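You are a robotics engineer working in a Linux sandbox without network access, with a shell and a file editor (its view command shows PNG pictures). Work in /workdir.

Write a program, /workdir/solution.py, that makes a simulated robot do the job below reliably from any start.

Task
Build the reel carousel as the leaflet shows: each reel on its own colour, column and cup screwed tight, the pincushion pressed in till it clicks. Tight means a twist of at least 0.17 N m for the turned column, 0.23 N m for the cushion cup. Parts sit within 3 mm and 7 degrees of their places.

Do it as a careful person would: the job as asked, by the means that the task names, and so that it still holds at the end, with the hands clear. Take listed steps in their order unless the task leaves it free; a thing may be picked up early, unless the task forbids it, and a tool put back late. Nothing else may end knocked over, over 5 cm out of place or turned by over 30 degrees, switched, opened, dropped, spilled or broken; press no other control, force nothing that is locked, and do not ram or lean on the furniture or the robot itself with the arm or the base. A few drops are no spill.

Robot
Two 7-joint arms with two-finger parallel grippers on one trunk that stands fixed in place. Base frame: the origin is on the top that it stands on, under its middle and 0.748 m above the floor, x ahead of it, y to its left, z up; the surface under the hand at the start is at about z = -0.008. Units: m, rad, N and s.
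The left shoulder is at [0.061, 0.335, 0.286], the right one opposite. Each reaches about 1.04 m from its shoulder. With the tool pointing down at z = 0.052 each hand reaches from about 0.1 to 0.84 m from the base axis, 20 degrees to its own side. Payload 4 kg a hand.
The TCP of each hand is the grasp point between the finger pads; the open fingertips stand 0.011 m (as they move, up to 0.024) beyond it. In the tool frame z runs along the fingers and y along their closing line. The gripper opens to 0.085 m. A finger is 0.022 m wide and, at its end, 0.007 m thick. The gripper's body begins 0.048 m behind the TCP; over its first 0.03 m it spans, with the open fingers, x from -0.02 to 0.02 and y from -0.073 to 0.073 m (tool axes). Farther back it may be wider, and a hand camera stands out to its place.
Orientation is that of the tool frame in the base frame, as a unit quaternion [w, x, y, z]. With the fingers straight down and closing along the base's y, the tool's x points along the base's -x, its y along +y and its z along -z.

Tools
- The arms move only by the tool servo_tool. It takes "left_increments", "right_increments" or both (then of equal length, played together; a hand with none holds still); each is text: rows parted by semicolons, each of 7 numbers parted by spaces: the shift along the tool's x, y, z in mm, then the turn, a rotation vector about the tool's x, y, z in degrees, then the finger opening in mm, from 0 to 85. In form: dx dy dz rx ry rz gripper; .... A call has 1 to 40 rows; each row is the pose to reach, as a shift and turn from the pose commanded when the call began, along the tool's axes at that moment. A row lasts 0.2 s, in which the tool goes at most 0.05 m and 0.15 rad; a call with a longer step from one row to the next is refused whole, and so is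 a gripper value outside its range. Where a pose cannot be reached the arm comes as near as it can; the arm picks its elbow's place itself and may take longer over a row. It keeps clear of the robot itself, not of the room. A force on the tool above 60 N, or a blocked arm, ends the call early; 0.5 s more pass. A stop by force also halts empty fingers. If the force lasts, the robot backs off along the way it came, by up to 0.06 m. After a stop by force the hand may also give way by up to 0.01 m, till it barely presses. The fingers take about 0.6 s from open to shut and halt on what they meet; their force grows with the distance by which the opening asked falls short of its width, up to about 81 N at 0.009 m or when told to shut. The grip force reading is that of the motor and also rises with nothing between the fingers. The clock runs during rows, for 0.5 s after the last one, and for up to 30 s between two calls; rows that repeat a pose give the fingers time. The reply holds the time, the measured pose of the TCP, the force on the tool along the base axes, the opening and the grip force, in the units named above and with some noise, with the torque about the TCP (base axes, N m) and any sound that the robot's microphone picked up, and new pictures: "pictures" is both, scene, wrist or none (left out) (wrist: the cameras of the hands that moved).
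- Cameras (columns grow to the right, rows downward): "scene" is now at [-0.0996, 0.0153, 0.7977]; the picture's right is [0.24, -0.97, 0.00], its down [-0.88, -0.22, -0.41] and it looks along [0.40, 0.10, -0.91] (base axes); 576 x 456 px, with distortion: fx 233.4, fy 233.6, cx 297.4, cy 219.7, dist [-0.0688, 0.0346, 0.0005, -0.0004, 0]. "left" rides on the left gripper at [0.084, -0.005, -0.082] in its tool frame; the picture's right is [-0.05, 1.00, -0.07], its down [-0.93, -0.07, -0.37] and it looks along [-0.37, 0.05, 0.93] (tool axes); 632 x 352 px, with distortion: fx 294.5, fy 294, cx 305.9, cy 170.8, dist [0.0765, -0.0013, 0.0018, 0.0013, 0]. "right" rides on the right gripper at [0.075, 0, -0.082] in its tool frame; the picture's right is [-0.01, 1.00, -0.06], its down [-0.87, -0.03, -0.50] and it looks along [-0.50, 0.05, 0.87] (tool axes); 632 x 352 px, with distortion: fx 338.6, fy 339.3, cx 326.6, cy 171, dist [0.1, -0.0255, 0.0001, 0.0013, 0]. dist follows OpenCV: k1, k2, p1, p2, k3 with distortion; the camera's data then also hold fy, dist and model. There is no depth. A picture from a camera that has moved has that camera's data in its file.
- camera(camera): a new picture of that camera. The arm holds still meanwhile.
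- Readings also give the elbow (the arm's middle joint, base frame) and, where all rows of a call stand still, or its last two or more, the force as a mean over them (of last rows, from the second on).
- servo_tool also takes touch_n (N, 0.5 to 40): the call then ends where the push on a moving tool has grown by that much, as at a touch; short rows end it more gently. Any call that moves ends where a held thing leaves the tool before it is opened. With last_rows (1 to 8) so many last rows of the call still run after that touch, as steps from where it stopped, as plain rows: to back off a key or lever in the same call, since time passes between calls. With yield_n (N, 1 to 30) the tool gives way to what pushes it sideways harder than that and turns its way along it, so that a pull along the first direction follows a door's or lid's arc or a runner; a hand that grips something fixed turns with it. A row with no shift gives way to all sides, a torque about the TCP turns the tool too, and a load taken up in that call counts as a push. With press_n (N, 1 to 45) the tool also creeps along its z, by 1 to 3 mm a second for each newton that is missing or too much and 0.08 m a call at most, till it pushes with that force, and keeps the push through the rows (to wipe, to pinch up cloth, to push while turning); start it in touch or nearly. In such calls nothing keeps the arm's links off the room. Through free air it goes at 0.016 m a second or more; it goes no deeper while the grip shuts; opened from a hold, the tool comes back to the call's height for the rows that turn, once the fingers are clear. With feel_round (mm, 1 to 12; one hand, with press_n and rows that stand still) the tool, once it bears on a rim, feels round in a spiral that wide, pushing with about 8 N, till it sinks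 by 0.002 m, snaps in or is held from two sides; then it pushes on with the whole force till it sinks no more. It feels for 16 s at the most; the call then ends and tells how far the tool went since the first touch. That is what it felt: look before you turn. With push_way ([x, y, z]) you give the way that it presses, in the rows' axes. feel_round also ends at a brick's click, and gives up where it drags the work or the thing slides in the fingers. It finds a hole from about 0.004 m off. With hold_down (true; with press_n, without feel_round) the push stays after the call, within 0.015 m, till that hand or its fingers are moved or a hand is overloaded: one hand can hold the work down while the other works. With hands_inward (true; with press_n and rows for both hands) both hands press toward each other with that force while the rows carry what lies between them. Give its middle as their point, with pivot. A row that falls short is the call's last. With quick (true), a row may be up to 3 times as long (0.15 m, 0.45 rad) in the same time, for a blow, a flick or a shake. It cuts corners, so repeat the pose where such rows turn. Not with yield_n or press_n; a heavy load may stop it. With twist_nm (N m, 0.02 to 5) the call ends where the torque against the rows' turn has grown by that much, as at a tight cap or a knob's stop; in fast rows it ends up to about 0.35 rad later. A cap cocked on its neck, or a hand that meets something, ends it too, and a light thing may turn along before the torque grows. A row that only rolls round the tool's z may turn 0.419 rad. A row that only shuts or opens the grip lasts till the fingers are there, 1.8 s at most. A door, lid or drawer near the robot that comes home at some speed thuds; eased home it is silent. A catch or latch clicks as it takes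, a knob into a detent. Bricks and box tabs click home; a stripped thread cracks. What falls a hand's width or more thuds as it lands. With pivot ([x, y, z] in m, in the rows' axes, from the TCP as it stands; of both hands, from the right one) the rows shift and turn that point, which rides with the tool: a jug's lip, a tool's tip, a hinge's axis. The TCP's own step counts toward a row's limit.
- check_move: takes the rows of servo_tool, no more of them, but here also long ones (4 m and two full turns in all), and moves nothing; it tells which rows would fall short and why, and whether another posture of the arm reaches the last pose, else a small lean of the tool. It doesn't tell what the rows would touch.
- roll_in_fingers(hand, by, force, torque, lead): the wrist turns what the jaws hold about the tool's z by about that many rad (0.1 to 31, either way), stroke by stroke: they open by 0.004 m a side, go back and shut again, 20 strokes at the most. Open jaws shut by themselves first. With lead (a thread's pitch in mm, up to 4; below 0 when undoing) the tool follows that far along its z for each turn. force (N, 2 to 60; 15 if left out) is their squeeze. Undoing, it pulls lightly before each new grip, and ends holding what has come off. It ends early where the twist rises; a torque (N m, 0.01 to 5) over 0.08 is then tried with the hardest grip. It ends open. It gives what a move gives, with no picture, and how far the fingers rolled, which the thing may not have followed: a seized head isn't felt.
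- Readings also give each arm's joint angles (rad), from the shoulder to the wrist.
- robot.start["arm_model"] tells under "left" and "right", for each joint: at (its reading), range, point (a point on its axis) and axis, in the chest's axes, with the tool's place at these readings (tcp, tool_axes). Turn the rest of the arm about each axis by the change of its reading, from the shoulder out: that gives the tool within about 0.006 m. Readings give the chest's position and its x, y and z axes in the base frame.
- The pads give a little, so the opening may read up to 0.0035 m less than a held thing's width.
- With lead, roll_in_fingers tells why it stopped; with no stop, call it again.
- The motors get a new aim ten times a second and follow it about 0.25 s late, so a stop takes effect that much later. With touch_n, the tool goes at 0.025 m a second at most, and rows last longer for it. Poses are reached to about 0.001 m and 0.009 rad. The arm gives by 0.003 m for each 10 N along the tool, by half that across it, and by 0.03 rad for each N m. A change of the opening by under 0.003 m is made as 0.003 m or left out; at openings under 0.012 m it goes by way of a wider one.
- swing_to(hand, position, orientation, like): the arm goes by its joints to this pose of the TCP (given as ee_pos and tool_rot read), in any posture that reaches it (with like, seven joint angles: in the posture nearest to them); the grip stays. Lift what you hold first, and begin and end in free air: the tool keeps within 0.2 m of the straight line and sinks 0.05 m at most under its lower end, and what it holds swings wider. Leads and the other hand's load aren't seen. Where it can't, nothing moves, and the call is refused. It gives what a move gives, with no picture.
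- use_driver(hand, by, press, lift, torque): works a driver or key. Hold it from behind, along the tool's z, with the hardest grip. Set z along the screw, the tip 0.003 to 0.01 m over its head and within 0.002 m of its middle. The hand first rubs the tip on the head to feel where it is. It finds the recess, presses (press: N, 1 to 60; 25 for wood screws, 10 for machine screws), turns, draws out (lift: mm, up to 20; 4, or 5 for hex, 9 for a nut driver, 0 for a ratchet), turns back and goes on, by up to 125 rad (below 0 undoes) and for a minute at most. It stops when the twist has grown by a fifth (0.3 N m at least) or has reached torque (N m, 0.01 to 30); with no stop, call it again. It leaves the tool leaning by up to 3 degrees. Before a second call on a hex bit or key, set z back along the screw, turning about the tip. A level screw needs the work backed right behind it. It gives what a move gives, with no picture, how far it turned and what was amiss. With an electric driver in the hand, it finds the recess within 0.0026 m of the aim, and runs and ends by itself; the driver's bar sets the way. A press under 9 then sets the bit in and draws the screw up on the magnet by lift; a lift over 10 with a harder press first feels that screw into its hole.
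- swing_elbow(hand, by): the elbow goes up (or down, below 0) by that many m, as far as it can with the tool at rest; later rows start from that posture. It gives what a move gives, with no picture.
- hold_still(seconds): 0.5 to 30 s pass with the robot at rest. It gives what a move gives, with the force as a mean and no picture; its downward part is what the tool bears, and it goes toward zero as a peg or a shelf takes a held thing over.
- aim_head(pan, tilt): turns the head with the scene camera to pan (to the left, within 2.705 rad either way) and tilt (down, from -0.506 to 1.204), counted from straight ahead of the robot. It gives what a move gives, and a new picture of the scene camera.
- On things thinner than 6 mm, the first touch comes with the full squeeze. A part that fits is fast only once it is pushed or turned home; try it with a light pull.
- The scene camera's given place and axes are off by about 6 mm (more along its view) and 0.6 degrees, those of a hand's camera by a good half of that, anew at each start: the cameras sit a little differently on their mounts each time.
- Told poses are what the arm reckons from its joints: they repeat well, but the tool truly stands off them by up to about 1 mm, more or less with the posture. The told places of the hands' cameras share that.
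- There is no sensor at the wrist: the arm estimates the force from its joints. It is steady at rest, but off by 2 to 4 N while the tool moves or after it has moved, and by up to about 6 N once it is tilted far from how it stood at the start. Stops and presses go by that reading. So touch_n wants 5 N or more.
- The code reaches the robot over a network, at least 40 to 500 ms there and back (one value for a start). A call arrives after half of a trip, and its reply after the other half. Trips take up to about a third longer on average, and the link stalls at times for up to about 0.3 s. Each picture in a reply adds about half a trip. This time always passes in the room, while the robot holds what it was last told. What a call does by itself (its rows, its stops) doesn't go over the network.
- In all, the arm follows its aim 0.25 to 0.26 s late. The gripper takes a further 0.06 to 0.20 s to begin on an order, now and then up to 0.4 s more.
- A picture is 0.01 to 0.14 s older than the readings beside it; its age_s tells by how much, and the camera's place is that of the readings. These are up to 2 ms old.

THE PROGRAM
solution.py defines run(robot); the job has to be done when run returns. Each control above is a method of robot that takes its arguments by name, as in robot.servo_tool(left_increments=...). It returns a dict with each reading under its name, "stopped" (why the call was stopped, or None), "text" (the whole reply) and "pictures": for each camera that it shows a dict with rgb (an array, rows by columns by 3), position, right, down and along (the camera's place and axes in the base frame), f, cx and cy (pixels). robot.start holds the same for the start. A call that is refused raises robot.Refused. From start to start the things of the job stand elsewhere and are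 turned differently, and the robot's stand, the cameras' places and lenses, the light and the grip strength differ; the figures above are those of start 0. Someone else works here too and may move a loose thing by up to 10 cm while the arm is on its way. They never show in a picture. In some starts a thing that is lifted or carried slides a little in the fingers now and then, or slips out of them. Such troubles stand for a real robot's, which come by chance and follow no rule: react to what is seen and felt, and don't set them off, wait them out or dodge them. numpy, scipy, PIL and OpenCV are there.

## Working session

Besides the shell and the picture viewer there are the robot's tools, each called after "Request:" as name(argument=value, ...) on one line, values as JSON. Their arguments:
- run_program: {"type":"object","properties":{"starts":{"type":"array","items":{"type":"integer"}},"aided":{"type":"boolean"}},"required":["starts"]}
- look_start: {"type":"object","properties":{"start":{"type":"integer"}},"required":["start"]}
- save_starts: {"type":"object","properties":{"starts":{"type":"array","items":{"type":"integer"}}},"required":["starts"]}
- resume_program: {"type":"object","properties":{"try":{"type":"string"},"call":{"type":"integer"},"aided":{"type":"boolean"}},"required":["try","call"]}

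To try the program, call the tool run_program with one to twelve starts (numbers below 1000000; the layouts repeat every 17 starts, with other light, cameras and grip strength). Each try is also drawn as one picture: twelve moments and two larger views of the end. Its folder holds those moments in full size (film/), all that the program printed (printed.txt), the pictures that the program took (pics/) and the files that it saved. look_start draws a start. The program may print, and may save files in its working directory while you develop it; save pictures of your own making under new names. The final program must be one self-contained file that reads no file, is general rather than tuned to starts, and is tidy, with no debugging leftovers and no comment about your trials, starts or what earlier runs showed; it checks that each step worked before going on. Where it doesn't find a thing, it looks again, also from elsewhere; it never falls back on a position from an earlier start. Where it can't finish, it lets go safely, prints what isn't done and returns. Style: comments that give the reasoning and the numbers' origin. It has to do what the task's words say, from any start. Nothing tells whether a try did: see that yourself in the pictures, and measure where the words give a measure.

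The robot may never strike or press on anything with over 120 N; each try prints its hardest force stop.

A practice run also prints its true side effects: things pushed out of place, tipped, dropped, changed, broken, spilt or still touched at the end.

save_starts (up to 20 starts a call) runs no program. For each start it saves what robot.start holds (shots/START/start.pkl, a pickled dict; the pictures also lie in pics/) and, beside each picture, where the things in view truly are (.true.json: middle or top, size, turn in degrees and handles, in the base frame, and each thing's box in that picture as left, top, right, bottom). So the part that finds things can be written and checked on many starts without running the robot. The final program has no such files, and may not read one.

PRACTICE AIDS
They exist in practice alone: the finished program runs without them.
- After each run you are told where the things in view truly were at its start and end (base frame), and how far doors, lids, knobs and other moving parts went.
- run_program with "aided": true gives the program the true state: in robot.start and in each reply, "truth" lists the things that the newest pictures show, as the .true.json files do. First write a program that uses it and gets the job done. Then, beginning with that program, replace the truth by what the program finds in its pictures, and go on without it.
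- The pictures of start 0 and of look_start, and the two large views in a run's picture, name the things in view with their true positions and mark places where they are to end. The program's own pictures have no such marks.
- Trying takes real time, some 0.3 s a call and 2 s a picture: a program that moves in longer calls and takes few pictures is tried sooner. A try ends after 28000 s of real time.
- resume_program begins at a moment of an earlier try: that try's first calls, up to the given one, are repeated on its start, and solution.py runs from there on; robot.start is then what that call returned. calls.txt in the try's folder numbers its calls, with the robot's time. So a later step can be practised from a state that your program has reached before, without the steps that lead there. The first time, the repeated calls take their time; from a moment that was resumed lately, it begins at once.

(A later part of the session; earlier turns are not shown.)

```bash
cd /workdir && wc -l dev/src/*.py && cat dev/src/a_head.py dev/src/b_robot.py dev/src/c_parts.py
```

```text
   71 dev/src/a_head.py
   89 dev/src/b_robot.py
  142 dev/src/c_parts.py
  110 dev/src/d_view.py
  174 dev/src/e_fit.py
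  138 dev/src/f_find.py
   86 dev/src/g_room.py
  253 dev/src/h_arm.py
  267 dev/src/i_eyes.py
  166 dev/src/j_plan.py
  274 dev/src/k_job.py
 1770 total
"""Builds the reel carousel in the leaflet's order.

Column, six dowels, six reels, thimble shelf, cushion cup, pincushion, two thimbles.

Every part is a solid of revolution, so one outline model serves to find it, to measure
it and to keep the hand clear of it. The hand cameras are calibrated on the carousel's
base, which also gives the table's height and the kit's size. Each part is looked at just
before it is gripped, looked at in the fingers, set in by feel and looked at in its place.
Lengths are in m, angles in rad and forces in N, unless a comment says mm.
"""
from collections import namedtuple
from copy import copy
from itertools import product

import cv2
import numpy as np
from scipy import ndimage
from scipy.optimize import least_squares, linear_sum_assignment
from scipy.spatial.transform import Rotation

MM = 0.001
UP = np.array([0.0, 0.0, 1.0])


class Trouble(Exception):
    """A step did not work; it may be tried again after a new look."""


class NoWay(Trouble):
    """No free route leads to a pose; nothing has moved."""


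def wrap(angle):
    return (angle + np.pi) % (2 * np.pi) - np.pi


def norm(v):
    return np.sqrt((v * v).sum(-1))


def unit(v):
    return v / np.maximum(norm(v), 1e-12)[..., None]


def level(angle):
    """The level unit vector(s) at this bearing."""
    return np.stack([np.cos(angle), np.sin(angle), np.zeros_like(angle)], -1)


def bearing(v):
    return float(np.arctan2(v[1], v[0]))


def turn_y(angle):
    c, s = np.cos(angle), np.sin(angle)
    return np.array([[c, 0, s], [0, 1, 0], [-s, 0, c]])


def turn_z(angle):
    c, s = np.cos(angle), np.sin(angle)
    return np.array([[c, -s, 0], [s, c, 0], [0, 0, 1]])


def turn_by(vector):
    return cv2.Rodrigues(np.asarray(vector, float))[0]


def around(count):
    return np.arange(count) * (2 * np.pi / count)


# ---------------------------------------------------------------- the robot's build

SIDE = {"left": 1, "right": -1}
# From robot.start["arm_model"]: shoulder, elbow and wrist are as good as points, and the
# right arm mirrors the left one.
SHOULDER = {hand: np.array([0.06, 0.33 * side, 0.286]) for hand, side in SIDE.items()}
UPPER_ARM, FOREARM, WRIST_TO_TCP = 0.4208, 0.3144, 0.3095
WIDE_OPEN = 85 * MM


class Pose(namedtuple("Pose", "at heading lean")):
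    """A tool pose whose jaws close along a level line.

    heading is the bearing of the camera's side of the hand; lean tips the wrist that way.
    """

    @property
    def axes(self):
        return turn_z(self.heading) @ turn_y(self.lean) * [1, -1, -1]

    @property
    def wrist(self):
        return self.at - WRIST_TO_TCP * self.axes[:, 2]

    def shifted(self, by):
        return self._replace(at=self.at + by)


def posture(hand, pose):
    """The elbow of the elbow-up posture, and how far (rad) the joints stay from trouble."""
    reach = pose.wrist - SHOULDER[hand]
    span = np.clip(norm(reach), 0.12, UPPER_ARM + FOREARM - 1e-4)
    bend = np.arccos((span**2 - UPPER_ARM**2 - FOREARM**2) / (2 * UPPER_ARM * FOREARM))
    pitch = np.arctan2(norm(reach[:2]), reach[2]) - np.arcsin(FOREARM * np.sin(bend) / span)
    plane = turn_z(bearing(reach))
    elbow = SHOULDER[hand] + UPPER_ARM * plane @ turn_y(pitch)[:, 2]
    rest = (plane @ turn_y(pitch + bend)).T @ pose.axes
    twist, nod = np.arctan2(rest[1, 2], rest[0, 2]), np.arccos(np.clip(rest[2, 2], -1, 1))
    roll = np.arctan2(-rest[2, 1], rest[2, 0])
    # The joints end at 2.53 (elbow), 2.04 (nod) and 3.05 (roll). A straight elbow or wrist
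    # is singular, and a forearm twisted past 2.2 is about to flip the wrist over. Inward,
    # the arm may swing no farther than to the mast.
    return elbow, min(2 * (2.53 - bend), bend - 0.2, 2.04 - nod, nod - 0.1,
                      3.05 - abs(roll), 2.2 - abs(twist), 1.75 + SIDE[hand] * bearing(reach))


def fingertip(opening):
    """How far the tips stand beyond the TCP: they swing on 57 mm links, from 11 to 24 mm."""
    return np.sqrt(0.057**2 - (opening / 2 - 0.006) ** 2) - 0.0328


def hand_balls(opening):
    """The hand as balls (x, y, z, radius) in the tool frame, from side views of it, in mm."""
    half, tip, part = opening / 2 / MM, fingertip(opening) / MM, opening / WIDE_OPEN
    side = [(x, half + 3.5, tip - 4, 4) for x in (-8, 0, 8)]
    side += [(x, half + 7, tip - up, 6.5) for x in (-5, 5) for up in (12, 23, 34)]
    side += [(0, half + 8 + 10 * part, tip - 48, 13), (0, 36 + 22 * part, -48, 17),
             (0, 48 + 10 * part, -72, 19), (0, 18, -70, 22),
             (78, 8, -101, 24), (58, 25, -152, 24)]
    middle = [(-43, 0, -101, 21)] + [(0, 0, -back, 43) for back in (128, 170, 215, 260)]
    return np.vstack([side, np.multiply(side, [1, -1, 1, 1]), middle]) * MM


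def rod(start, end, radius, count):
    return np.c_[np.linspace(start, end, count), np.full(count, radius)]


def placed(balls, at, axes):
    return np.c_[at + balls[:, :3] @ axes.T, balls[:, 3]]


def gap(balls, others):
    """The least distance between two sets of balls."""
    apart = norm(balls[:, None, :3] - others[None, :, :3])
    return (apart - balls[:, None, 3] - others[None, :, 3]).min()


def stand_balls(hand):
    top = SHOULDER[hand]
    return np.vstack([rod(top * [1, 1, 0], top, 0.049, 14), np.r_[top, 0.07]])


# The camera mast as the hand cameras show it: pedestal, foot plate and backward leaning pole.
MAST = np.vstack([rod([0, 0, 0], [0, 0, 0.06], 0.05, 4),
                  rod([-0.06, 0, 0.1], [0.06, 0, 0.1], 0.03, 7),
                  rod([0, 0, 0.12], [-0.2, 0, 0.75], 0.028, 24),
                  [-0.13, 0, 0.8, 0.08]])


# ---------------------------------------------------------------- the kit

class Kind:
    """A part's shape in mm, at the kit's nominal size; z runs up from the middle of its foot.

    profile: (radius, z) corners of the turned body. pegs: (x, profile) of further bodies.
    marks: (x, y, radius, z) of holes and painted discs. frame: corners of a flat top.
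    bulk: (x, radius, z, z) cylinders that enclose it. blobs: (x, z, radius) of patches that
    show its material from above. grip: its width between the pads, the z of the pads' ends
    when it stands, and the z of their middle when it lies.
    """

    def __init__(self, name, material, profile, blobs, grip=None, marks=(), pegs=(), frame=(),
                 bulk=None):
        self.name, self.material, self.grip, self.marks = name, material, grip, marks
        self.blobs, self.frame = np.array(blobs, float), np.array(frame, float)
        self.bulk = np.array(bulk or [(0, max(profile)[0], 0, profile[-1][1])], float)
        self.radius, self.height = self.bulk[:, [1, 3]].max(0)
        self.solids, core = [], []
        for x, body in [(0, profile), *pegs] if profile else pegs:
            corners = np.array([(0, body[0][1]), *body, (0, body[-1][1])], float)
            self.solids.append((x, corners, unit(np.diff(corners, axis=0)[:, ::-1] * [1, -1])))
            for low, high in zip(corners[1:-2], corners[2:-1]):
                cuts = np.linspace(low, high, int(abs(high[0] - low[0]) / 2) + 2)
                core += [(x, 0, (a[1] + b[1]) / 2, *UP, min(a[0], b[0]) - 0.2, (b[1] - a[1]) / 2 - 0.1)
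                         for a, b in zip(cuts, cuts[1:])]
        # Cylinders just inside the surface: they tell what the part hides of itself.
        self.core = np.reshape(core, (-1, 8))


# The shapes are measured on close pictures. The whole kit is larger or smaller by one
# factor, which the calibration finds.
HOLES = 66 * level(around(6))
SLOTS = 40 * (np.arange(6) - 2.5)
PEGS = (42, -42)
BASE = Kind("base", "wood", [(89, 0), (91.9, 3.5), (91.9, 20), (90.1, 22)], [(0, 22, 92)],
            pegs=[(0, [(3.7, 22), (3, 34)])], marks=[(x, y, 20.85, 22) for x, y, _ in HOLES],
            bulk=[(0, 92, 0, 22), (0, 4, 22, 34)])
HOLDER = Kind("dowel holder", "brown", [], [(x, 24, 25) for x in SLOTS],
              frame=[(125, 25, 24), (-125, 25, 24), (-125, -25, 24), (125, -25, 24)],
              pegs=[(x, [(4, 24), (4, 70)]) for x in SLOTS], bulk=[(x, 30, 0, 24) for x in SLOTS])
COLUMN = Kind("column", "wood", [(18, 0), (18, 14), (11.7, 22), (13.5, 31), (13.5, 74), (11, 83),
                                 (16, 89), (16, 94.7)], [(0, z, 14) for z in range(10, 91, 20)],
              grip=(32, 76, 54), pegs=[(0, [(3.6, 94.7), (3.4, 123.7)])], marks=[(0, 0, 4.5, 0)],
              bulk=[(0, 18, 0, 18), (0, 16, 0, 95), (0, 3.5, 0, 124)])
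DOWEL = Kind("dowel", "wood", [(4, 0.4), (3.9, 63.6)], [(0, z, 4) for z in range(4, 61, 14)], grip=(8, 40, 48))
REEL = Kind("reel", "wood", [(15.8, 0.6), (15.8, 2), (15.2, 3.5), (15.2, 39), (16, 40.5), (16, 42)],
            [(0, 42, 16)], grip=(32, 16, 24), marks=[(0, 0, 4.9, 0), (0, 0, 4.9, 42)])
SHELF = Kind("shelf", "wood", [(55.5, 0), (55.5, 7.5)], [(0, 8, 56)], grip=(28, 10, 0),
             pegs=[(0, [(13.8, 8), (13.8, 20)])] + [(x, [(6.2, 8), (6, 18), (4.2, 22)]) for x in PEGS],
             marks=[(0, 0, 4.4, 20), (0, 0, 4.4, 0)],
             bulk=[(0, 56, 0, 8), (0, 14, 0, 20)] + [(x, 6.5, 0, 22) for x in PEGS])
CUP = Kind("cup", "brown", [(14, 0), (14, 6), (20.3, 11), (20.7, 26.2)], [(0, 20, 21)], grip=(42, 7, 19),
           marks=[(0, 0, 16.6, 26.2), (0, 0, 4, 0)])
CUSHION = Kind("pincushion", "red", [(16.5, 0), (16.5, 8), (22.2, 12), (23.4, 19), (22.3, 26),
                                     (19.2, 31), (10, 34.5), (1, 35.4)], [(0, 20, 23.4)], grip=(47, 12, 24))
THIMBLE = Kind("thimble", "steel", [(10, 0), (8.4, 18), (7, 24)], [(0, 23, 7)], grip=(18.5, 3, 17))


class Part:
    """A thing of the kit: the middle of its foot, its axes (z up its length) and m per mm."""

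    def __init__(self, kind, foot, axes, size):
        self.kind, self.foot, self.axes, self.size = kind, foot, axes, size
        self.seated = self.checked = False
        self.thread = []

    @property
    def axis(self):
        return self.axes[:, 2]

    @property
    def yaw(self):
        return bearing(self.axes[:, 0])

    @property
    def upright(self):
        return self.axis[2] > 0.7

    @property
    def middle(self):
        return self.point(0, 0, self.kind.height / 2)

    @property
    def bottom(self):
        rows = self.cylinders()
        return (rows[:, 2] - rows[:, 6] * norm(rows[:, 3:5]) - rows[:, 7] * abs(rows[:, 5])).min()

    def point(self, x, y, z):
        return self.foot + self.axes @ [x, y, z] * self.size

    def world(self, points):
        return self.foot + points @ self.axes.T * self.size

    def local(self, points):
        return (points - self.foot) @ self.axes / self.size

    def become(self, other):
        self.foot, self.axes = other.foot, other.axes

    def moved(self, shift, turn=np.eye(3)):
        """A copy, turned about its middle and shifted."""
        return self.carried(self.middle + shift - turn @ self.middle, turn)

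    def carried(self, at, axes):
        """A copy in the base frame of a part that is given in this tool frame."""
        twin = copy(self)
        twin.foot, twin.axes = at + axes @ self.foot, axes @ self.axes
        return twin

    def held(self, at, axes):
        """A copy in this tool frame."""
        return self.carried(-axes.T @ at, axes.T)

    def cylinders(self):
        """Rows of middle, axis, radius and half height."""
        x, radius, low, high = self.kind.bulk.T
        middles = self.world(np.c_[x, 0 * x, (low + high) / 2])
        return np.c_[middles, np.tile(self.axis, (len(x), 1)), radius * self.size,
                     (high - low) / 2 * self.size]

    def balls(self):
        """Small balls round the rims of its cylinders."""
        rims = [radius * level(around(6 + int(radius / 4))) + [x, 0, z]
                for x, radius, low, high in self.kind.bulk for z in (low, (low + high) / 2, high)]
        points = self.world(np.vstack(rims))
        return np.c_[points, np.full(len(points), MM)]


def cylinders_of(parts):
    return np.vstack([np.zeros((0, 8))] + [part.cylinders() for part in parts])


def cylinder_gap(balls, cylinders):
    offset = balls[:, None, :3] - cylinders[:, :3]
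    along = (offset * cylinders[:, 3:6]).sum(-1)
    out = np.sqrt(np.maximum((offset**2).sum(-1) - along**2, 0)) - cylinders[:, 6]
    past = np.abs(along) - cylinders[:, 7]
    apart = np.hypot(np.maximum(out, 0), np.maximum(past, 0)) + np.minimum(np.maximum(out, past), 0)
    return (apart - balls[:, 3:]).min(initial=1.0)
```

```bash
cd /workdir && cat dev/src/d_view.py dev/src/e_fit.py
```

```text
# ---------------------------------------------------------------- pictures

class Camera:
    """A pinhole with OpenCV's distortion, at a place and with axes (right, down, along)."""

    def __init__(self, lens, at, axes):
        self.lens, self.at, self.axes = lens, at, axes
        self.height, self.width = lens["rgb"].shape[:2]

    def project(self, points):
        """Pixels (column, row); far outside the picture for what the lens cannot see."""
        lens = self.lens
        q = (points - self.at) @ self.axes
        depth = np.maximum(q[..., 2], 1e-4)
        x, y = q[..., 0] / depth, q[..., 1] / depth
        k1, k2, p1, p2, k3 = lens.get("dist", np.zeros(5))
        # Beyond the picture's corners the polynomial folds back, so it is held there.
        r2 = np.minimum(x * x + y * y, 0.3 * (self.width**2 + self.height**2) / lens["f"] ** 2)
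        gain = 1 + r2 * (k1 + r2 * (k2 + r2 * k3)) + np.clip(2 * (p1 * y + p2 * x), -0.1, 0.1)
        return np.stack([lens["f"] * (x * gain + p2 * r2) + lens["cx"],
                         lens.get("fy", lens["f"]) * (y * gain + p1 * r2) + lens["cy"]], -1)


class View(Camera):
    """One picture, with a mask of the pixels that the robot itself does not cover."""

    def __init__(self, picture, correction):
        axes = np.c_[picture["right"], picture["down"], picture["along"]]
        self.told = np.array(picture["position"]), Rotation.from_matrix(axes).as_matrix()
        super().__init__(picture, *self.told)
        self.correct(correction)
        self.image = cv2.GaussianBlur(np.float32(picture["rgb"]), (0, 0), 0.7)
        # Ratios of the channels hardly change with shade or exposure.
        logs = np.log(cv2.GaussianBlur(self.image, (0, 0), 0.7) + 8)
        self.tint = np.ascontiguousarray(logs[..., ::2] - logs[..., 1:2])
        self.light = logs.mean(-1)
        self.clear = np.ones((self.height, self.width), np.uint8)
        # Edge directions as doubled angles, of length one where the edge is well above the noise.
        dy, dx = np.gradient(self.image, axis=(0, 1))
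        xx, xy, yy = (cv2.GaussianBlur((a * b).sum(-1), (0, 0), 0.8)
                      for a, b in ((dx, dx), (dx, dy), (dy, dy)))
        self.noise = max(float(np.sqrt(np.percentile(xx + yy, 30))), 1.2)
        self.grain = np.dstack([xx - yy, 2 * xy]) / (xx + yy + 6 * self.noise**2)[..., None]

    def correct(self, correction):
        """Shifts and turns the camera, in its own axes, from where it was told to be."""
        at, axes = self.told
        self.at, self.axes = at + axes @ correction[:3], axes @ turn_by(correction[3:])

    def cover(self, points, mask):
        """Takes the convex body with these corners out of a mask."""
        pixels = np.clip(self.project(points[(points - self.at) @ self.axes[:, 2] > 0.01]), -3000, 3000)
        if len(pixels):
            cv2.fillConvexPoly(mask, cv2.convexHull(np.int32(pixels.round())), 0)

    def cover_balls(self, balls):
        spokes = level(around(10))
        for ball in balls[(balls[:, :3] - self.at) @ self.axes[:, 2] > 2 * balls[:, 3]]:
            ray = unit(ball[:3] - self.at)
            across = unit(np.cross(ray, self.axes[:, 0]))
            self.cover(ball[:3] + 1.15 * ball[3] * spokes @ [across, np.cross(ray, across), ray],
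                       self.clear)

    def cover_fingers(self, at, axes, opening, margin):
        half, tip = opening / 2, fingertip(opening)
        pad = [(0.011, half - margin, tip + margin), (0.011, half + 0.008 + margin, tip + margin),
               (0.011, half + 0.013 + margin, tip - 0.005), (0.011, half - margin, tip - 0.04),
               (0.011, half + 0.014 + margin, tip - 0.04)]
        links = [(0.019, half + 0.002, tip - 0.036), (0.014, half + 0.033, tip - 0.036),
                 (0.019, 0.008, -0.06), (0.019, 0.075, -0.06)]
        for body in (pad, links):
            for side in (-1, 1):
                corners = [(s * (x + margin), side * y, z) for x, y, z in body for s in (-1, 1)]
                self.cover(at + np.array(corners) @ axes.T, self.clear)

    def sample(self, image, pixels, method=cv2.INTER_LINEAR):
        """The image's values at these pixels, zero outside."""
        shape = pixels.shape[:-1] + image.shape[2:]
        if not pixels.size:
            return np.zeros(shape, image.dtype)
        rows = np.float32(np.clip(pixels, -9, 3000)).reshape(-1, pixels.shape[-2], 2)
        return np.concatenate([cv2.remap(image, rows[first:first + 30000], None, method)
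                               for first in range(0, len(rows), 30000)]).reshape(shape)

    def shows(self, pixels):
        return self.sample(np.float32(self.clear), pixels) > 0.99

    def find_table(self, tint=None):
        """Marks the table's pixels, and takes colours as relative to the table's from here on.

        Without a tint from an earlier picture of the same camera, the table is the
        commonest greenish colour on the plane in front of the robot.
        """
        x, y = np.meshgrid(np.arange(0.05, 0.5, 0.01), np.arange(-0.7, 0.7, 0.01))
        pixels = self.project(np.stack([x, y, 0 * x], -1))
        if tint is None:
            tints = self.sample(self.tint, pixels)[self.shows(pixels)]
            some = tints[:: len(tints) // 200 + 1]
            votes = (norm(some[:, None] - tints) < 0.05).sum(1)
            tint = some[(votes * np.where(some[:, 0] < -0.04, 1, 0.1)).argmax()]
        near = (norm(self.tint - tint) < 0.09) & (self.clear > 0)
        enough = near.sum() > 2000
        self.table_tint = np.median(self.tint[near], 0) if enough else tint
        self.tint -= self.table_tint
        self.light -= np.median(self.light[near] if enough else self.light)
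        table = np.uint8((norm(self.tint) < 0.09) & (self.light > -0.7)) & self.clear
        self.table = cv2.medianBlur(table, 3)
        self.colour = np.dstack([self.tint, self.light])


# ---------------------------------------------------------------- measuring by outlines

def hidden(points, eye, cylinders):
    """Which points have one of the cylinders between them and the eye."""
    axis, radius, half = cylinders[:, 3:6], cylinders[:, 6], cylinders[:, 7]
    start, ray = points[:, None] - cylinders[:, :3], (eye - points)[:, None]
    height, climb = (start * axis).sum(-1), (ray * axis).sum(-1) + 1e-12
    start, ray = start - height[..., None] * axis, ray - climb[..., None] * axis
    ends = np.clip([(-half - height) / climb, (half - height) / climb], 0, 1)
    first, last = ends.min(0), ends.max(0)
    nearest = np.clip(-(start * ray).sum(-1) / ((ray * ray).sum(-1) + 1e-12), first, last)
    return ((norm(start + nearest[..., None] * ray) < radius) & (first < last)).any(1)


def in_sight(view, part, points, screens):
    """Which of these points on a part's near side are not covered by anything."""
    world = part.world(points)
    return (view.shows(view.project(world)) & ~hidden(world, view.at, cylinders_of(screens))
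            & ~hidden(points, part.local(view.at), part.kind.core))


def edges_seen_from(kind, eye):
    """Points and tangents of the rims, the flanks' contours and the marks that face the eye."""
    points, tangents = [], []

    def ring(centre, radius, shown):
        angles = around(int(np.clip(2.5 * radius, 14, 90)))
        angles = angles[shown(level(angles))]
        points.append(centre + radius * level(angles))
        tangents.append(level(angles + np.pi / 2))

    for x, corners, normals in kind.solids:
        offset = eye - [x, 0, 0]
        # A face is turned to the eye where its outward direction d has n_r * (d . eye) > limit.
        limits = normals[:, 0] * corners[1:, 0] - normals[:, 1] * (offset[2] - corners[1:, 1])
        for k, (radius, z) in enumerate(corners[1:-1]):
            def shown(out):
                below, above = (normals[j, 0] * (out @ offset) > limits[j] for j in (k, k + 1))
                return below | above if normals[k] @ normals[k + 1] < 0.6 else below ^ above
            ring(np.array([x, 0, z]), radius, shown)
        for low, high, normal, limit in zip(corners, corners[1:], normals, limits):
            if abs(limit) < normal[0] * norm(offset[:2]):
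                count = int(norm(high - low) / 2.5) + 1
                radii, zs = (low + (high - low) * (np.arange(count)[:, None] + 0.5) / count).T
                for side in (-1, 1):
                    out = level(bearing(offset) + side * np.arccos(limit / normal[0] / norm(offset[:2])))
                    points.append([x, 0, 0] + radii[:, None] * out + zs[:, None] * UP)
                    tangents.append(np.tile(normal[0] * UP - normal[1] * out, (count, 1)))
    for x, y, radius, z in kind.marks:
        if (eye[2] > z) == (z > 0):
            ring(np.array([x, y, z]), radius, lambda out: slice(None))
    for start, end in zip(kind.frame, np.roll(kind.frame, 1, 0)):
        points.append(np.linspace(start, end, int(norm(end - start) / 4))[1:-1])
        tangents.append(np.tile(unit(end - start), (len(points[-1]), 1)))
    return np.vstack(points), np.vstack(tangents)


class Outline:
    """The edges of a part that one view should show, as points in the part's own frame."""

    def __init__(self, view, part, screens=()):
        points, tangents = edges_seen_from(part.kind, part.local(view.at))
        whole = (~hidden(points, part.local(view.at), part.kind.core)).sum()
        seen = in_sight(view, part, points, screens)
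        self.view, self.points, self.share = view, points[seen], seen.sum() / max(whole, 1)
        self.pixels = view.project(part.world(self.points))
        along = unit(view.project(part.world(self.points + 0.1 * tangents[seen])) - self.pixels)
        self.normals = along[:, ::-1] * [1, -1]

    def match(self, pixels=None):
        """1 where the picture has an edge of the right direction all along, 0 by chance."""
        x, y = self.normals.T
        grain = self.view.sample(self.view.grain, self.pixels if pixels is None else pixels)
        return (grain * np.c_[x * x - y * y, 2 * x * y]).sum((-1, -2)) / max(len(x), 1)

    def snap(self, reach):
        """Finds the edge across each point, within about reach pixels, and how sure it is."""
        steps = np.arange(-reach - 1, reach + 1.01, 0.25)
        values = self.view.sample(self.view.image, self.pixels[:, None]
                                  + steps[:, None] * self.normals[:, None], cv2.INTER_CUBIC)
        slope, steps = norm(values[:, 4:] - values[:, :-4]), steps[2:-2]
        peaks = (slope[:, 1:-1] >= slope[:, :-2]) & (slope[:, 1:-1] > slope[:, 2:])
        best = (peaks * slope[:, 1:-1] * np.exp(-(steps[1:-1] / reach) ** 2)).argmax(1)
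        rows = np.arange(len(best))
        before, top, after = (slope[rows, best + k] for k in range(3))
        offsets = steps[best + 1] + 0.125 * (after - before) / np.maximum(2 * top - before - after, 1e-3)
        self.weights = peaks[rows, best] * top / np.hypot(top, 3 * self.view.noise)
        self.found = self.pixels + np.clip(offsets, -9, 9)[:, None] * self.normals

    def misfit(self, part):
        apart = self.view.project(part.world(self.points)) - self.found
        return (apart * self.normals).sum(1) * self.weights


def adjust(views, build, count, screens=(), reaches=(3, 2, 1.5)):
    """Least squares on the edges. build makes the part from count unknowns, each of which
    is zero give or take one."""
    unknowns = np.zeros(count)
    for reach in reaches:
        outlines = [Outline(view, build(unknowns), screens) for view in views]
        for outline in outlines:
            outline.snap(reach)

        def misfit(values):
            part = build(values)
            return np.concatenate([outline.misfit(part) for outline in outlines])

        start, now = misfit(unknowns), np.zeros(count)
        slopes = np.column_stack([(misfit(unknowns + step) - start) / 0.01 for step in 0.01 * np.eye(count)])
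        for _ in range(6):
            # Edges are good to about half a pixel; one far off belongs to something else.
            weights = 1 / (1 + ((start + slopes @ now) / (reach / 4)) ** 2) / 0.5**2
            now = -np.linalg.solve(slopes.T * weights @ slopes + np.eye(count),
                                   slopes.T * weights @ start + unknowns)
        unknowns = unknowns + now
    return build(unknowns)


def fit(view, part, freedom, screens=()):
    """The part moved onto its edges. Each row of freedom is a likely shift and turn."""
    def build(unknowns):
        change = unknowns @ freedom
        return part.moved(change[:3], turn_by(change[3:]))

    return adjust([view], build, len(freedom), screens)


def slide(view, part, shifts, screens=()):
    """The part shifted to where its outline matches best, and that match."""
    outline = Outline(view, part, screens)
    matches = outline.match(view.project(np.float32(part.world(outline.points) + shifts[:, None])))
    return part.moved(shifts[matches.argmax()]), matches.max()


def disc_of(radius, step, axes=np.eye(3)[:2]):
    """A grid of shifts in the plane of two axes."""
    count = int(radius / step)
    grid = step * (np.indices((2 * count + 1,) * 2).reshape(2, -1).T - count)
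    return grid[norm(grid) <= radius] @ axes


def calibrate(sightings):
    """The base and each camera's correction, from each one's (view, base as fitted there) pairs.

    The hands' poses are known, so views from different sides and distances tell apart a
    camera's place on its hand, the base's place and the kit's size.
    """
    outlines = [[Outline(view, base) for view, base in pairs] for pairs in sightings]
    for outline in sum(outlines, []):
        outline.snap(1.5)
    first = sightings[0][0][1]
    # A camera's data are off by about 4 mm (more along its view) and 0.4 degrees, and its
    # arm stands up to 1 mm off where it reckons to be.
    likely = np.array([0.003, 0.003, 0.006] + [0.006] * 3 + [0.0005] * 3)

    def build(unknowns):
        base = Part(BASE, first.foot + 0.03 * unknowns[:3], turn_z(first.yaw + 0.1 * unknowns[3]),
                    first.size * (1 + 0.08 * unknowns[4]))
        return base, unknowns[5:].reshape(-1, 9) * likely

    def misfit(unknowns):
        base, errors = build(unknowns)
        # Neighbouring edge points err together, so each counts as if good to 2 pixels only.
        rows = [unknowns]
        for own, error in zip(outlines, errors):
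            for outline in own:
                outline.view.correct(error[:6])
                rows.append(outline.misfit(base.moved(error[6:])) / 2)
        return np.concatenate(rows)

    base, errors = build(least_squares(misfit, np.zeros(5 + 9 * len(outlines)), loss="soft_l1").x)
    return base, errors[:, :6]
```

```bash
cd /workdir && cat dev/src/f_find.py dev/src/g_room.py
```

```text
# ---------------------------------------------------------------- finding

# Ranges of log(red / green), log(blue / green) and log(lightness), all less the table's.
MATERIALS = {"wood": [(0.2, 0.56), (-1.2, -0.13), (-0.95, 0.8)],
             "brown": [(0.16, 0.7), (-0.42, 0.08), (-2.5, -0.5)],
             "red": [(0.52, 2.5), (-0.05, 0.7), (-1.5, 0.3)],
             "steel": [(0.055, 0.26), (-0.1, 0.3), (-0.75, 0.9)]}
# Threads in the same terms; a painted disc is about twice as far from grey.
GREY = np.array([0.14, 0.02])
THREADS = {"red": (0.62, -0.05, -0.75), "blue": (0.03, 0.34, -0.7), "green": (-0.13, -0.24, -0.75),
           "white": (0.14, 0.01, -0.05), "purple": (0.32, 0.29, -0.7), "black": (0.13, 0.01, -0.9)}
# Rows of likely shift and turn for a part that stands on a known level.
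ON_LEVEL = np.diag([0.004, 0.004, 0, 0, 0, 0.1])[[0, 1, 5]]


def likeness(view, material):
    """For each pixel, 0 to 1: how much it looks like the material. Thread has any colour."""
    if material == "thread":
        return np.float32(1 - view.table)
    low, high = np.array(MATERIALS[material]).T
    inside = np.minimum(view.colour - low, high - view.colour) / [0.06, 0.08, 0.25]
    return np.float32(np.clip(inside.min(-1) + 0.5, 0, 1))


def stances(kind, size, fallen):
    """The part at the origin in each way that it can stand or lie."""
    def resting(axes):
        part = Part(kind, np.zeros(3), axes, size)
        return part.moved(-part.middle * [1, 1, 0] - part.bottom * UP)

    if kind is HOLDER:
        return [[resting(turn_z(yaw / 2)) for yaw in around(45)]]
    groups = [] if kind in (COLUMN, DOWEL) and not fallen else [[resting(np.eye(3))]]
    if kind in (COLUMN, DOWEL) or fallen and kind not in (BASE, SHELF):
        groups.append([resting(turn_z(yaw) @ turn_y(np.pi / 2)) for yaw in around(36)])
    if fallen and kind in (SHELF, CUP, CUSHION, THIMBLE):
        groups.append([resting(turn_y(np.pi))])
    return groups


def blob_spots(part):
    """The material, points that should show it and points round them that should not."""
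    material, blobs = part.kind.material, part.kind.blobs
    if part.kind is REEL and not part.upright:
        material, blobs = "thread", np.array([(0, 14, 16), (0, 28, 16)])
    centres = part.world(np.c_[blobs[:, 0], 0 * blobs[:, 0], blobs[:, 1]])[:, None]
    radii = blobs[:, 2, None, None] * part.size
    spokes = level(around(12 if len(blobs) == 1 else 6) + bearing(part.axes[:, 1]))
    inside = (centres + np.maximum(0.6 * radii, radii - 5 * MM) * spokes).reshape(-1, 3)
    outside = (centres + (radii + 6 * MM) * spokes).reshape(-1, 3)
    beyond = (norm((outside - centres)[..., :2]) > radii[:, 0] + 5 * MM).all(0)
    return material, inside, outside[beyond]


def candidates(view, models, places, unclaimed):
    """The places and turns at which the picture's colours suit the part best."""
    shade = likeness(view, blob_spots(models[0])[0]) * unclaimed
    # Round a part there is little but table, and above all no more of its own material.
    clutter = 0.55 * shade + np.float32(0.25) * (unclaimed > view.table)

    def shown(spots, shifts, image=shade):
        return view.sample(image, view.project(np.float32(spots + shifts[:, None]))).mean(1)

    if len(models) > 1:
        middle = blob_spots(models[0])[1].mean(0) * UP
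        places = places[shown(middle + 2 * MM * level(around(3)), places) > 0.5]
    scores = np.zeros((len(models), len(places)))
    for score, model in zip(scores, models):
        _, inside, outside = blob_spots(model)
        score[:] = shown(inside, places)
        likely = score > 0.55
        score[likely] -= shown(outside, places[likely], clutter)
    found = []
    while len(found) < 8 and scores.max(initial=0) > 0.55:
        turn, place = np.unravel_index(scores.argmax(), scores.shape)
        found.append((models[turn].moved(places[place]), scores[turn, place]))
        scores[:, norm(places - places[place]) < max(models[0].kind.radius, 15) * MM] = 0
    return found


def settle(view, part, radius, turns=(0,), screens=()):
    """The part moved, on its level, onto the best outline within radius and among turns."""
    step = max(norm(part.middle - view.at) / view.lens["f"], radius / 12)
    shifts = disc_of(max(radius, 2 * step), step)
    best = max((slide(view, part.moved(np.zeros(3), turn_z(turn)), shifts, screens) for turn in turns),
               key=lambda result: result[1])[0]
    return fit(view, best, ON_LEVEL, screens)


def unknown_turns(part):
    """The turns that a part's colours leave open."""
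    if part.kind in (BASE, SHELF):
        return around(12) / (6 if part.kind is BASE else 2)
    if part.kind is HOLDER:
        return [-0.03, 0, 0.03]
    if abs(part.axis[2]) > 0.7:
        return [0]
    if part.kind in (COLUMN, DOWEL):
        return [half + turn for half in (0, np.pi) for turn in (-0.14, -0.07, 0, 0.07, 0.14)]
    return around(24)


def detect(view, kind, size, places, screens=(), fallen=False):
    """(part, outline match, colour score) for whatever looks like this kind at these places."""
    found, unclaimed = [], view.clear.copy()
    for other in screens:
        view.cover(other.balls()[:, :3], unclaimed)
    for models in stances(kind, size, fallen):
        for guess, score in candidates(view, models, places, unclaimed):
            doubt = 0.004 + size * (0.1 * kind.height + 0.2 * kind.blobs[:, 0].max())
            part = settle(view, guess, doubt, unknown_turns(guess), screens)
            outline = Outline(view, part, screens)
            if outline.share > 0.75:
                found.append((part, outline.match(), score))
    return found


def thread_colours(view, reel, screens=()):
    """Samples of the thread on the side of a reel that faces the camera."""
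    out = np.tile(level(around(24)), (5, 1))
    points = 15.3 * out + np.repeat([9, 15, 21, 27, 33], 24)[:, None] * UP
    points = points[(unit(reel.local(view.at) - points) * out).sum(1) > 0.25]
    return view.sample(view.colour, view.project(reel.world(points[in_sight(view, reel, points, screens)])))


def disc_colours(view, base):
    """The six discs' colours, brought to the threads' paler scale."""
    points = HOLES[:, None] + 14 * level(around(12)) + 22 * UP
    colours = np.median(view.sample(view.colour, view.project(base.world(points))), 1)
    return np.c_[GREY + (colours[:, :2] - GREY) * 0.43, colours[:, 2] - 0.35]


def name_colours(colours, names):
    """For each colour a different one of these threads' names."""
    apart = (np.array(colours)[:, None] - [THREADS[name] for name in names]) / [0.1, 0.1, 0.3]
    return [names[k] for k in linear_sum_assignment((apart**2).sum(-1))[1]]


# ---------------------------------------------------------------- the room

class Room:
    """Walls, and whatever stands on the table without being a known part of the kit.

    A sight line that ends on bare table is empty, so each picture carves free space out of
    a stack of level grids.
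    """

    CELL = 0.005
    LOW = np.array([-0.25, -1.3])
    SHAPE = (250, 540)
    # Floors of the layers; the last value is above the leaflets, the tallest things here.
    LEVELS = np.array([0, 0.02, 0.04, 0.065, 0.09, 0.12, 0.16, 0.2, 0.25, 0.3])
    CARVED = 7

    def __init__(self):
        self.cells = np.float32(self.LOW + self.CELL * np.moveaxis(np.indices(self.SHAPE), 0, -1))
        self.free = np.zeros((len(self.LEVELS) - 1,) + self.SHAPE, bool)
        self.unexplained = np.ones(self.SHAPE, np.uint8)
        self.floor = -0.005
        self.walls, self.top, self.distances = [], None, None

    def carve(self, view, reach, erode):
        table = cv2.erode(view.table, np.ones((erode, erode), np.uint8))
        box = self.index(view.at[:2] + np.array([[-reach, -reach], [reach, reach]]))
        window = slice(*box[0]), slice(*box[1])
        cells = self.cells[window]
        for free, height in zip(self.free, self.LEVELS[:self.CARVED]):
            points = np.dstack([cells, np.full(cells.shape[:2], self.floor + height, np.float32)])
            free[window] |= view.sample(table, view.project(points)) > 0

    def index(self, points):
        index = np.int32((points[..., :2] - self.LOW) / self.CELL + 0.5)
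        return tuple(np.moveaxis(np.clip(index, 0, np.subtract(self.SHAPE, 1)), -1, 0))

    def find_walls(self):
        """The table's front edge gives its axes; walls stand along its other edges."""
        seen = ndimage.binary_opening(self.free[0], np.ones((7, 7)))
        labels = ndimage.label(seen)[0]
        large = np.bincount(labels.ravel()) * self.CELL**2 > 0.008
        points = self.cells[seen & large[labels]]
        hull = cv2.approxPolyDP(cv2.convexHull(points), 0.008, True)[:, 0]
        edges = np.roll(hull, -1, 0) - hull
        middles = hull + edges / 2
        at_front = (middles[:, 0] < 0.25) & (middles[:, 0] > self.LOW[0] + 0.02)
        edge = edges[(np.abs(edges[:, 1]) * at_front).argmax()]
        along = unit(edge) * np.sign(edge[1])
        back = np.array([along[1], -along[0]])
        self.walls = [(way, (points @ way).max()) for way in (along, -along, back)]
        self.top = self.cells @ back > (points @ back).min()
        for way, limit in self.walls:
            self.top &= self.cells @ way < limit

    def explain(self, middle, radius):
        """Notes that a known thing, and its shadow, hides the table here."""
        row, column = self.index(middle)
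        cv2.circle(self.unexplained, (int(column), int(row)), int((radius + 0.016) / self.CELL), 0, -1)

    def rebuild(self):
        """Works out the distance to foreign things in each layer."""
        taken = ndimage.binary_opening(self.top & ~self.free[0] & self.unexplained, np.ones((4, 4)))
        # What hides the table right up to the back is a leaflet; it rises by 1.4 in 1.
        bare = ndimage.binary_opening(self.top & ~taken, np.ones((4, 4)))
        hidden = np.cumsum(bare[::-1], 0)[::-1] == 0
        ramp = 1.5 * self.CELL * np.cumsum(hidden & self.top, 0)
        # Its upper corners, like the windmill's sails, stand out beyond the footprint.
        ramp = np.maximum(ramp, ndimage.maximum_filter1d(ramp, 15, 1) - 0.06)
        things = taken & ~hidden
        spread = cv2.distanceTransform(np.uint8(~things), cv2.DIST_L2, 3) * self.CELL
        self.distances = []
        for layer, (free, height) in enumerate(zip(self.free, self.LEVELS)):
            full = ramp > height
            if layer < self.CARVED:
                full |= spread <= min(height, 0.04)
            self.distances.append(cv2.distanceTransform(np.uint8(free | ~full), cv2.DIST_L2, 5))
        self.distances = np.stack(self.distances, -1) * self.CELL

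    def wall_gap(self, balls):
        return min((limit - balls[:, :2] @ way - balls[:, 3]).min() for way, limit in self.walls)

    def thing_gap(self, balls):
        above = np.maximum(balls[:, 2:3] - self.floor - self.LEVELS[1:], 0)
        return (np.hypot(self.distances[self.index(balls)], above).min(1) - balls[:, 3]).min()
```

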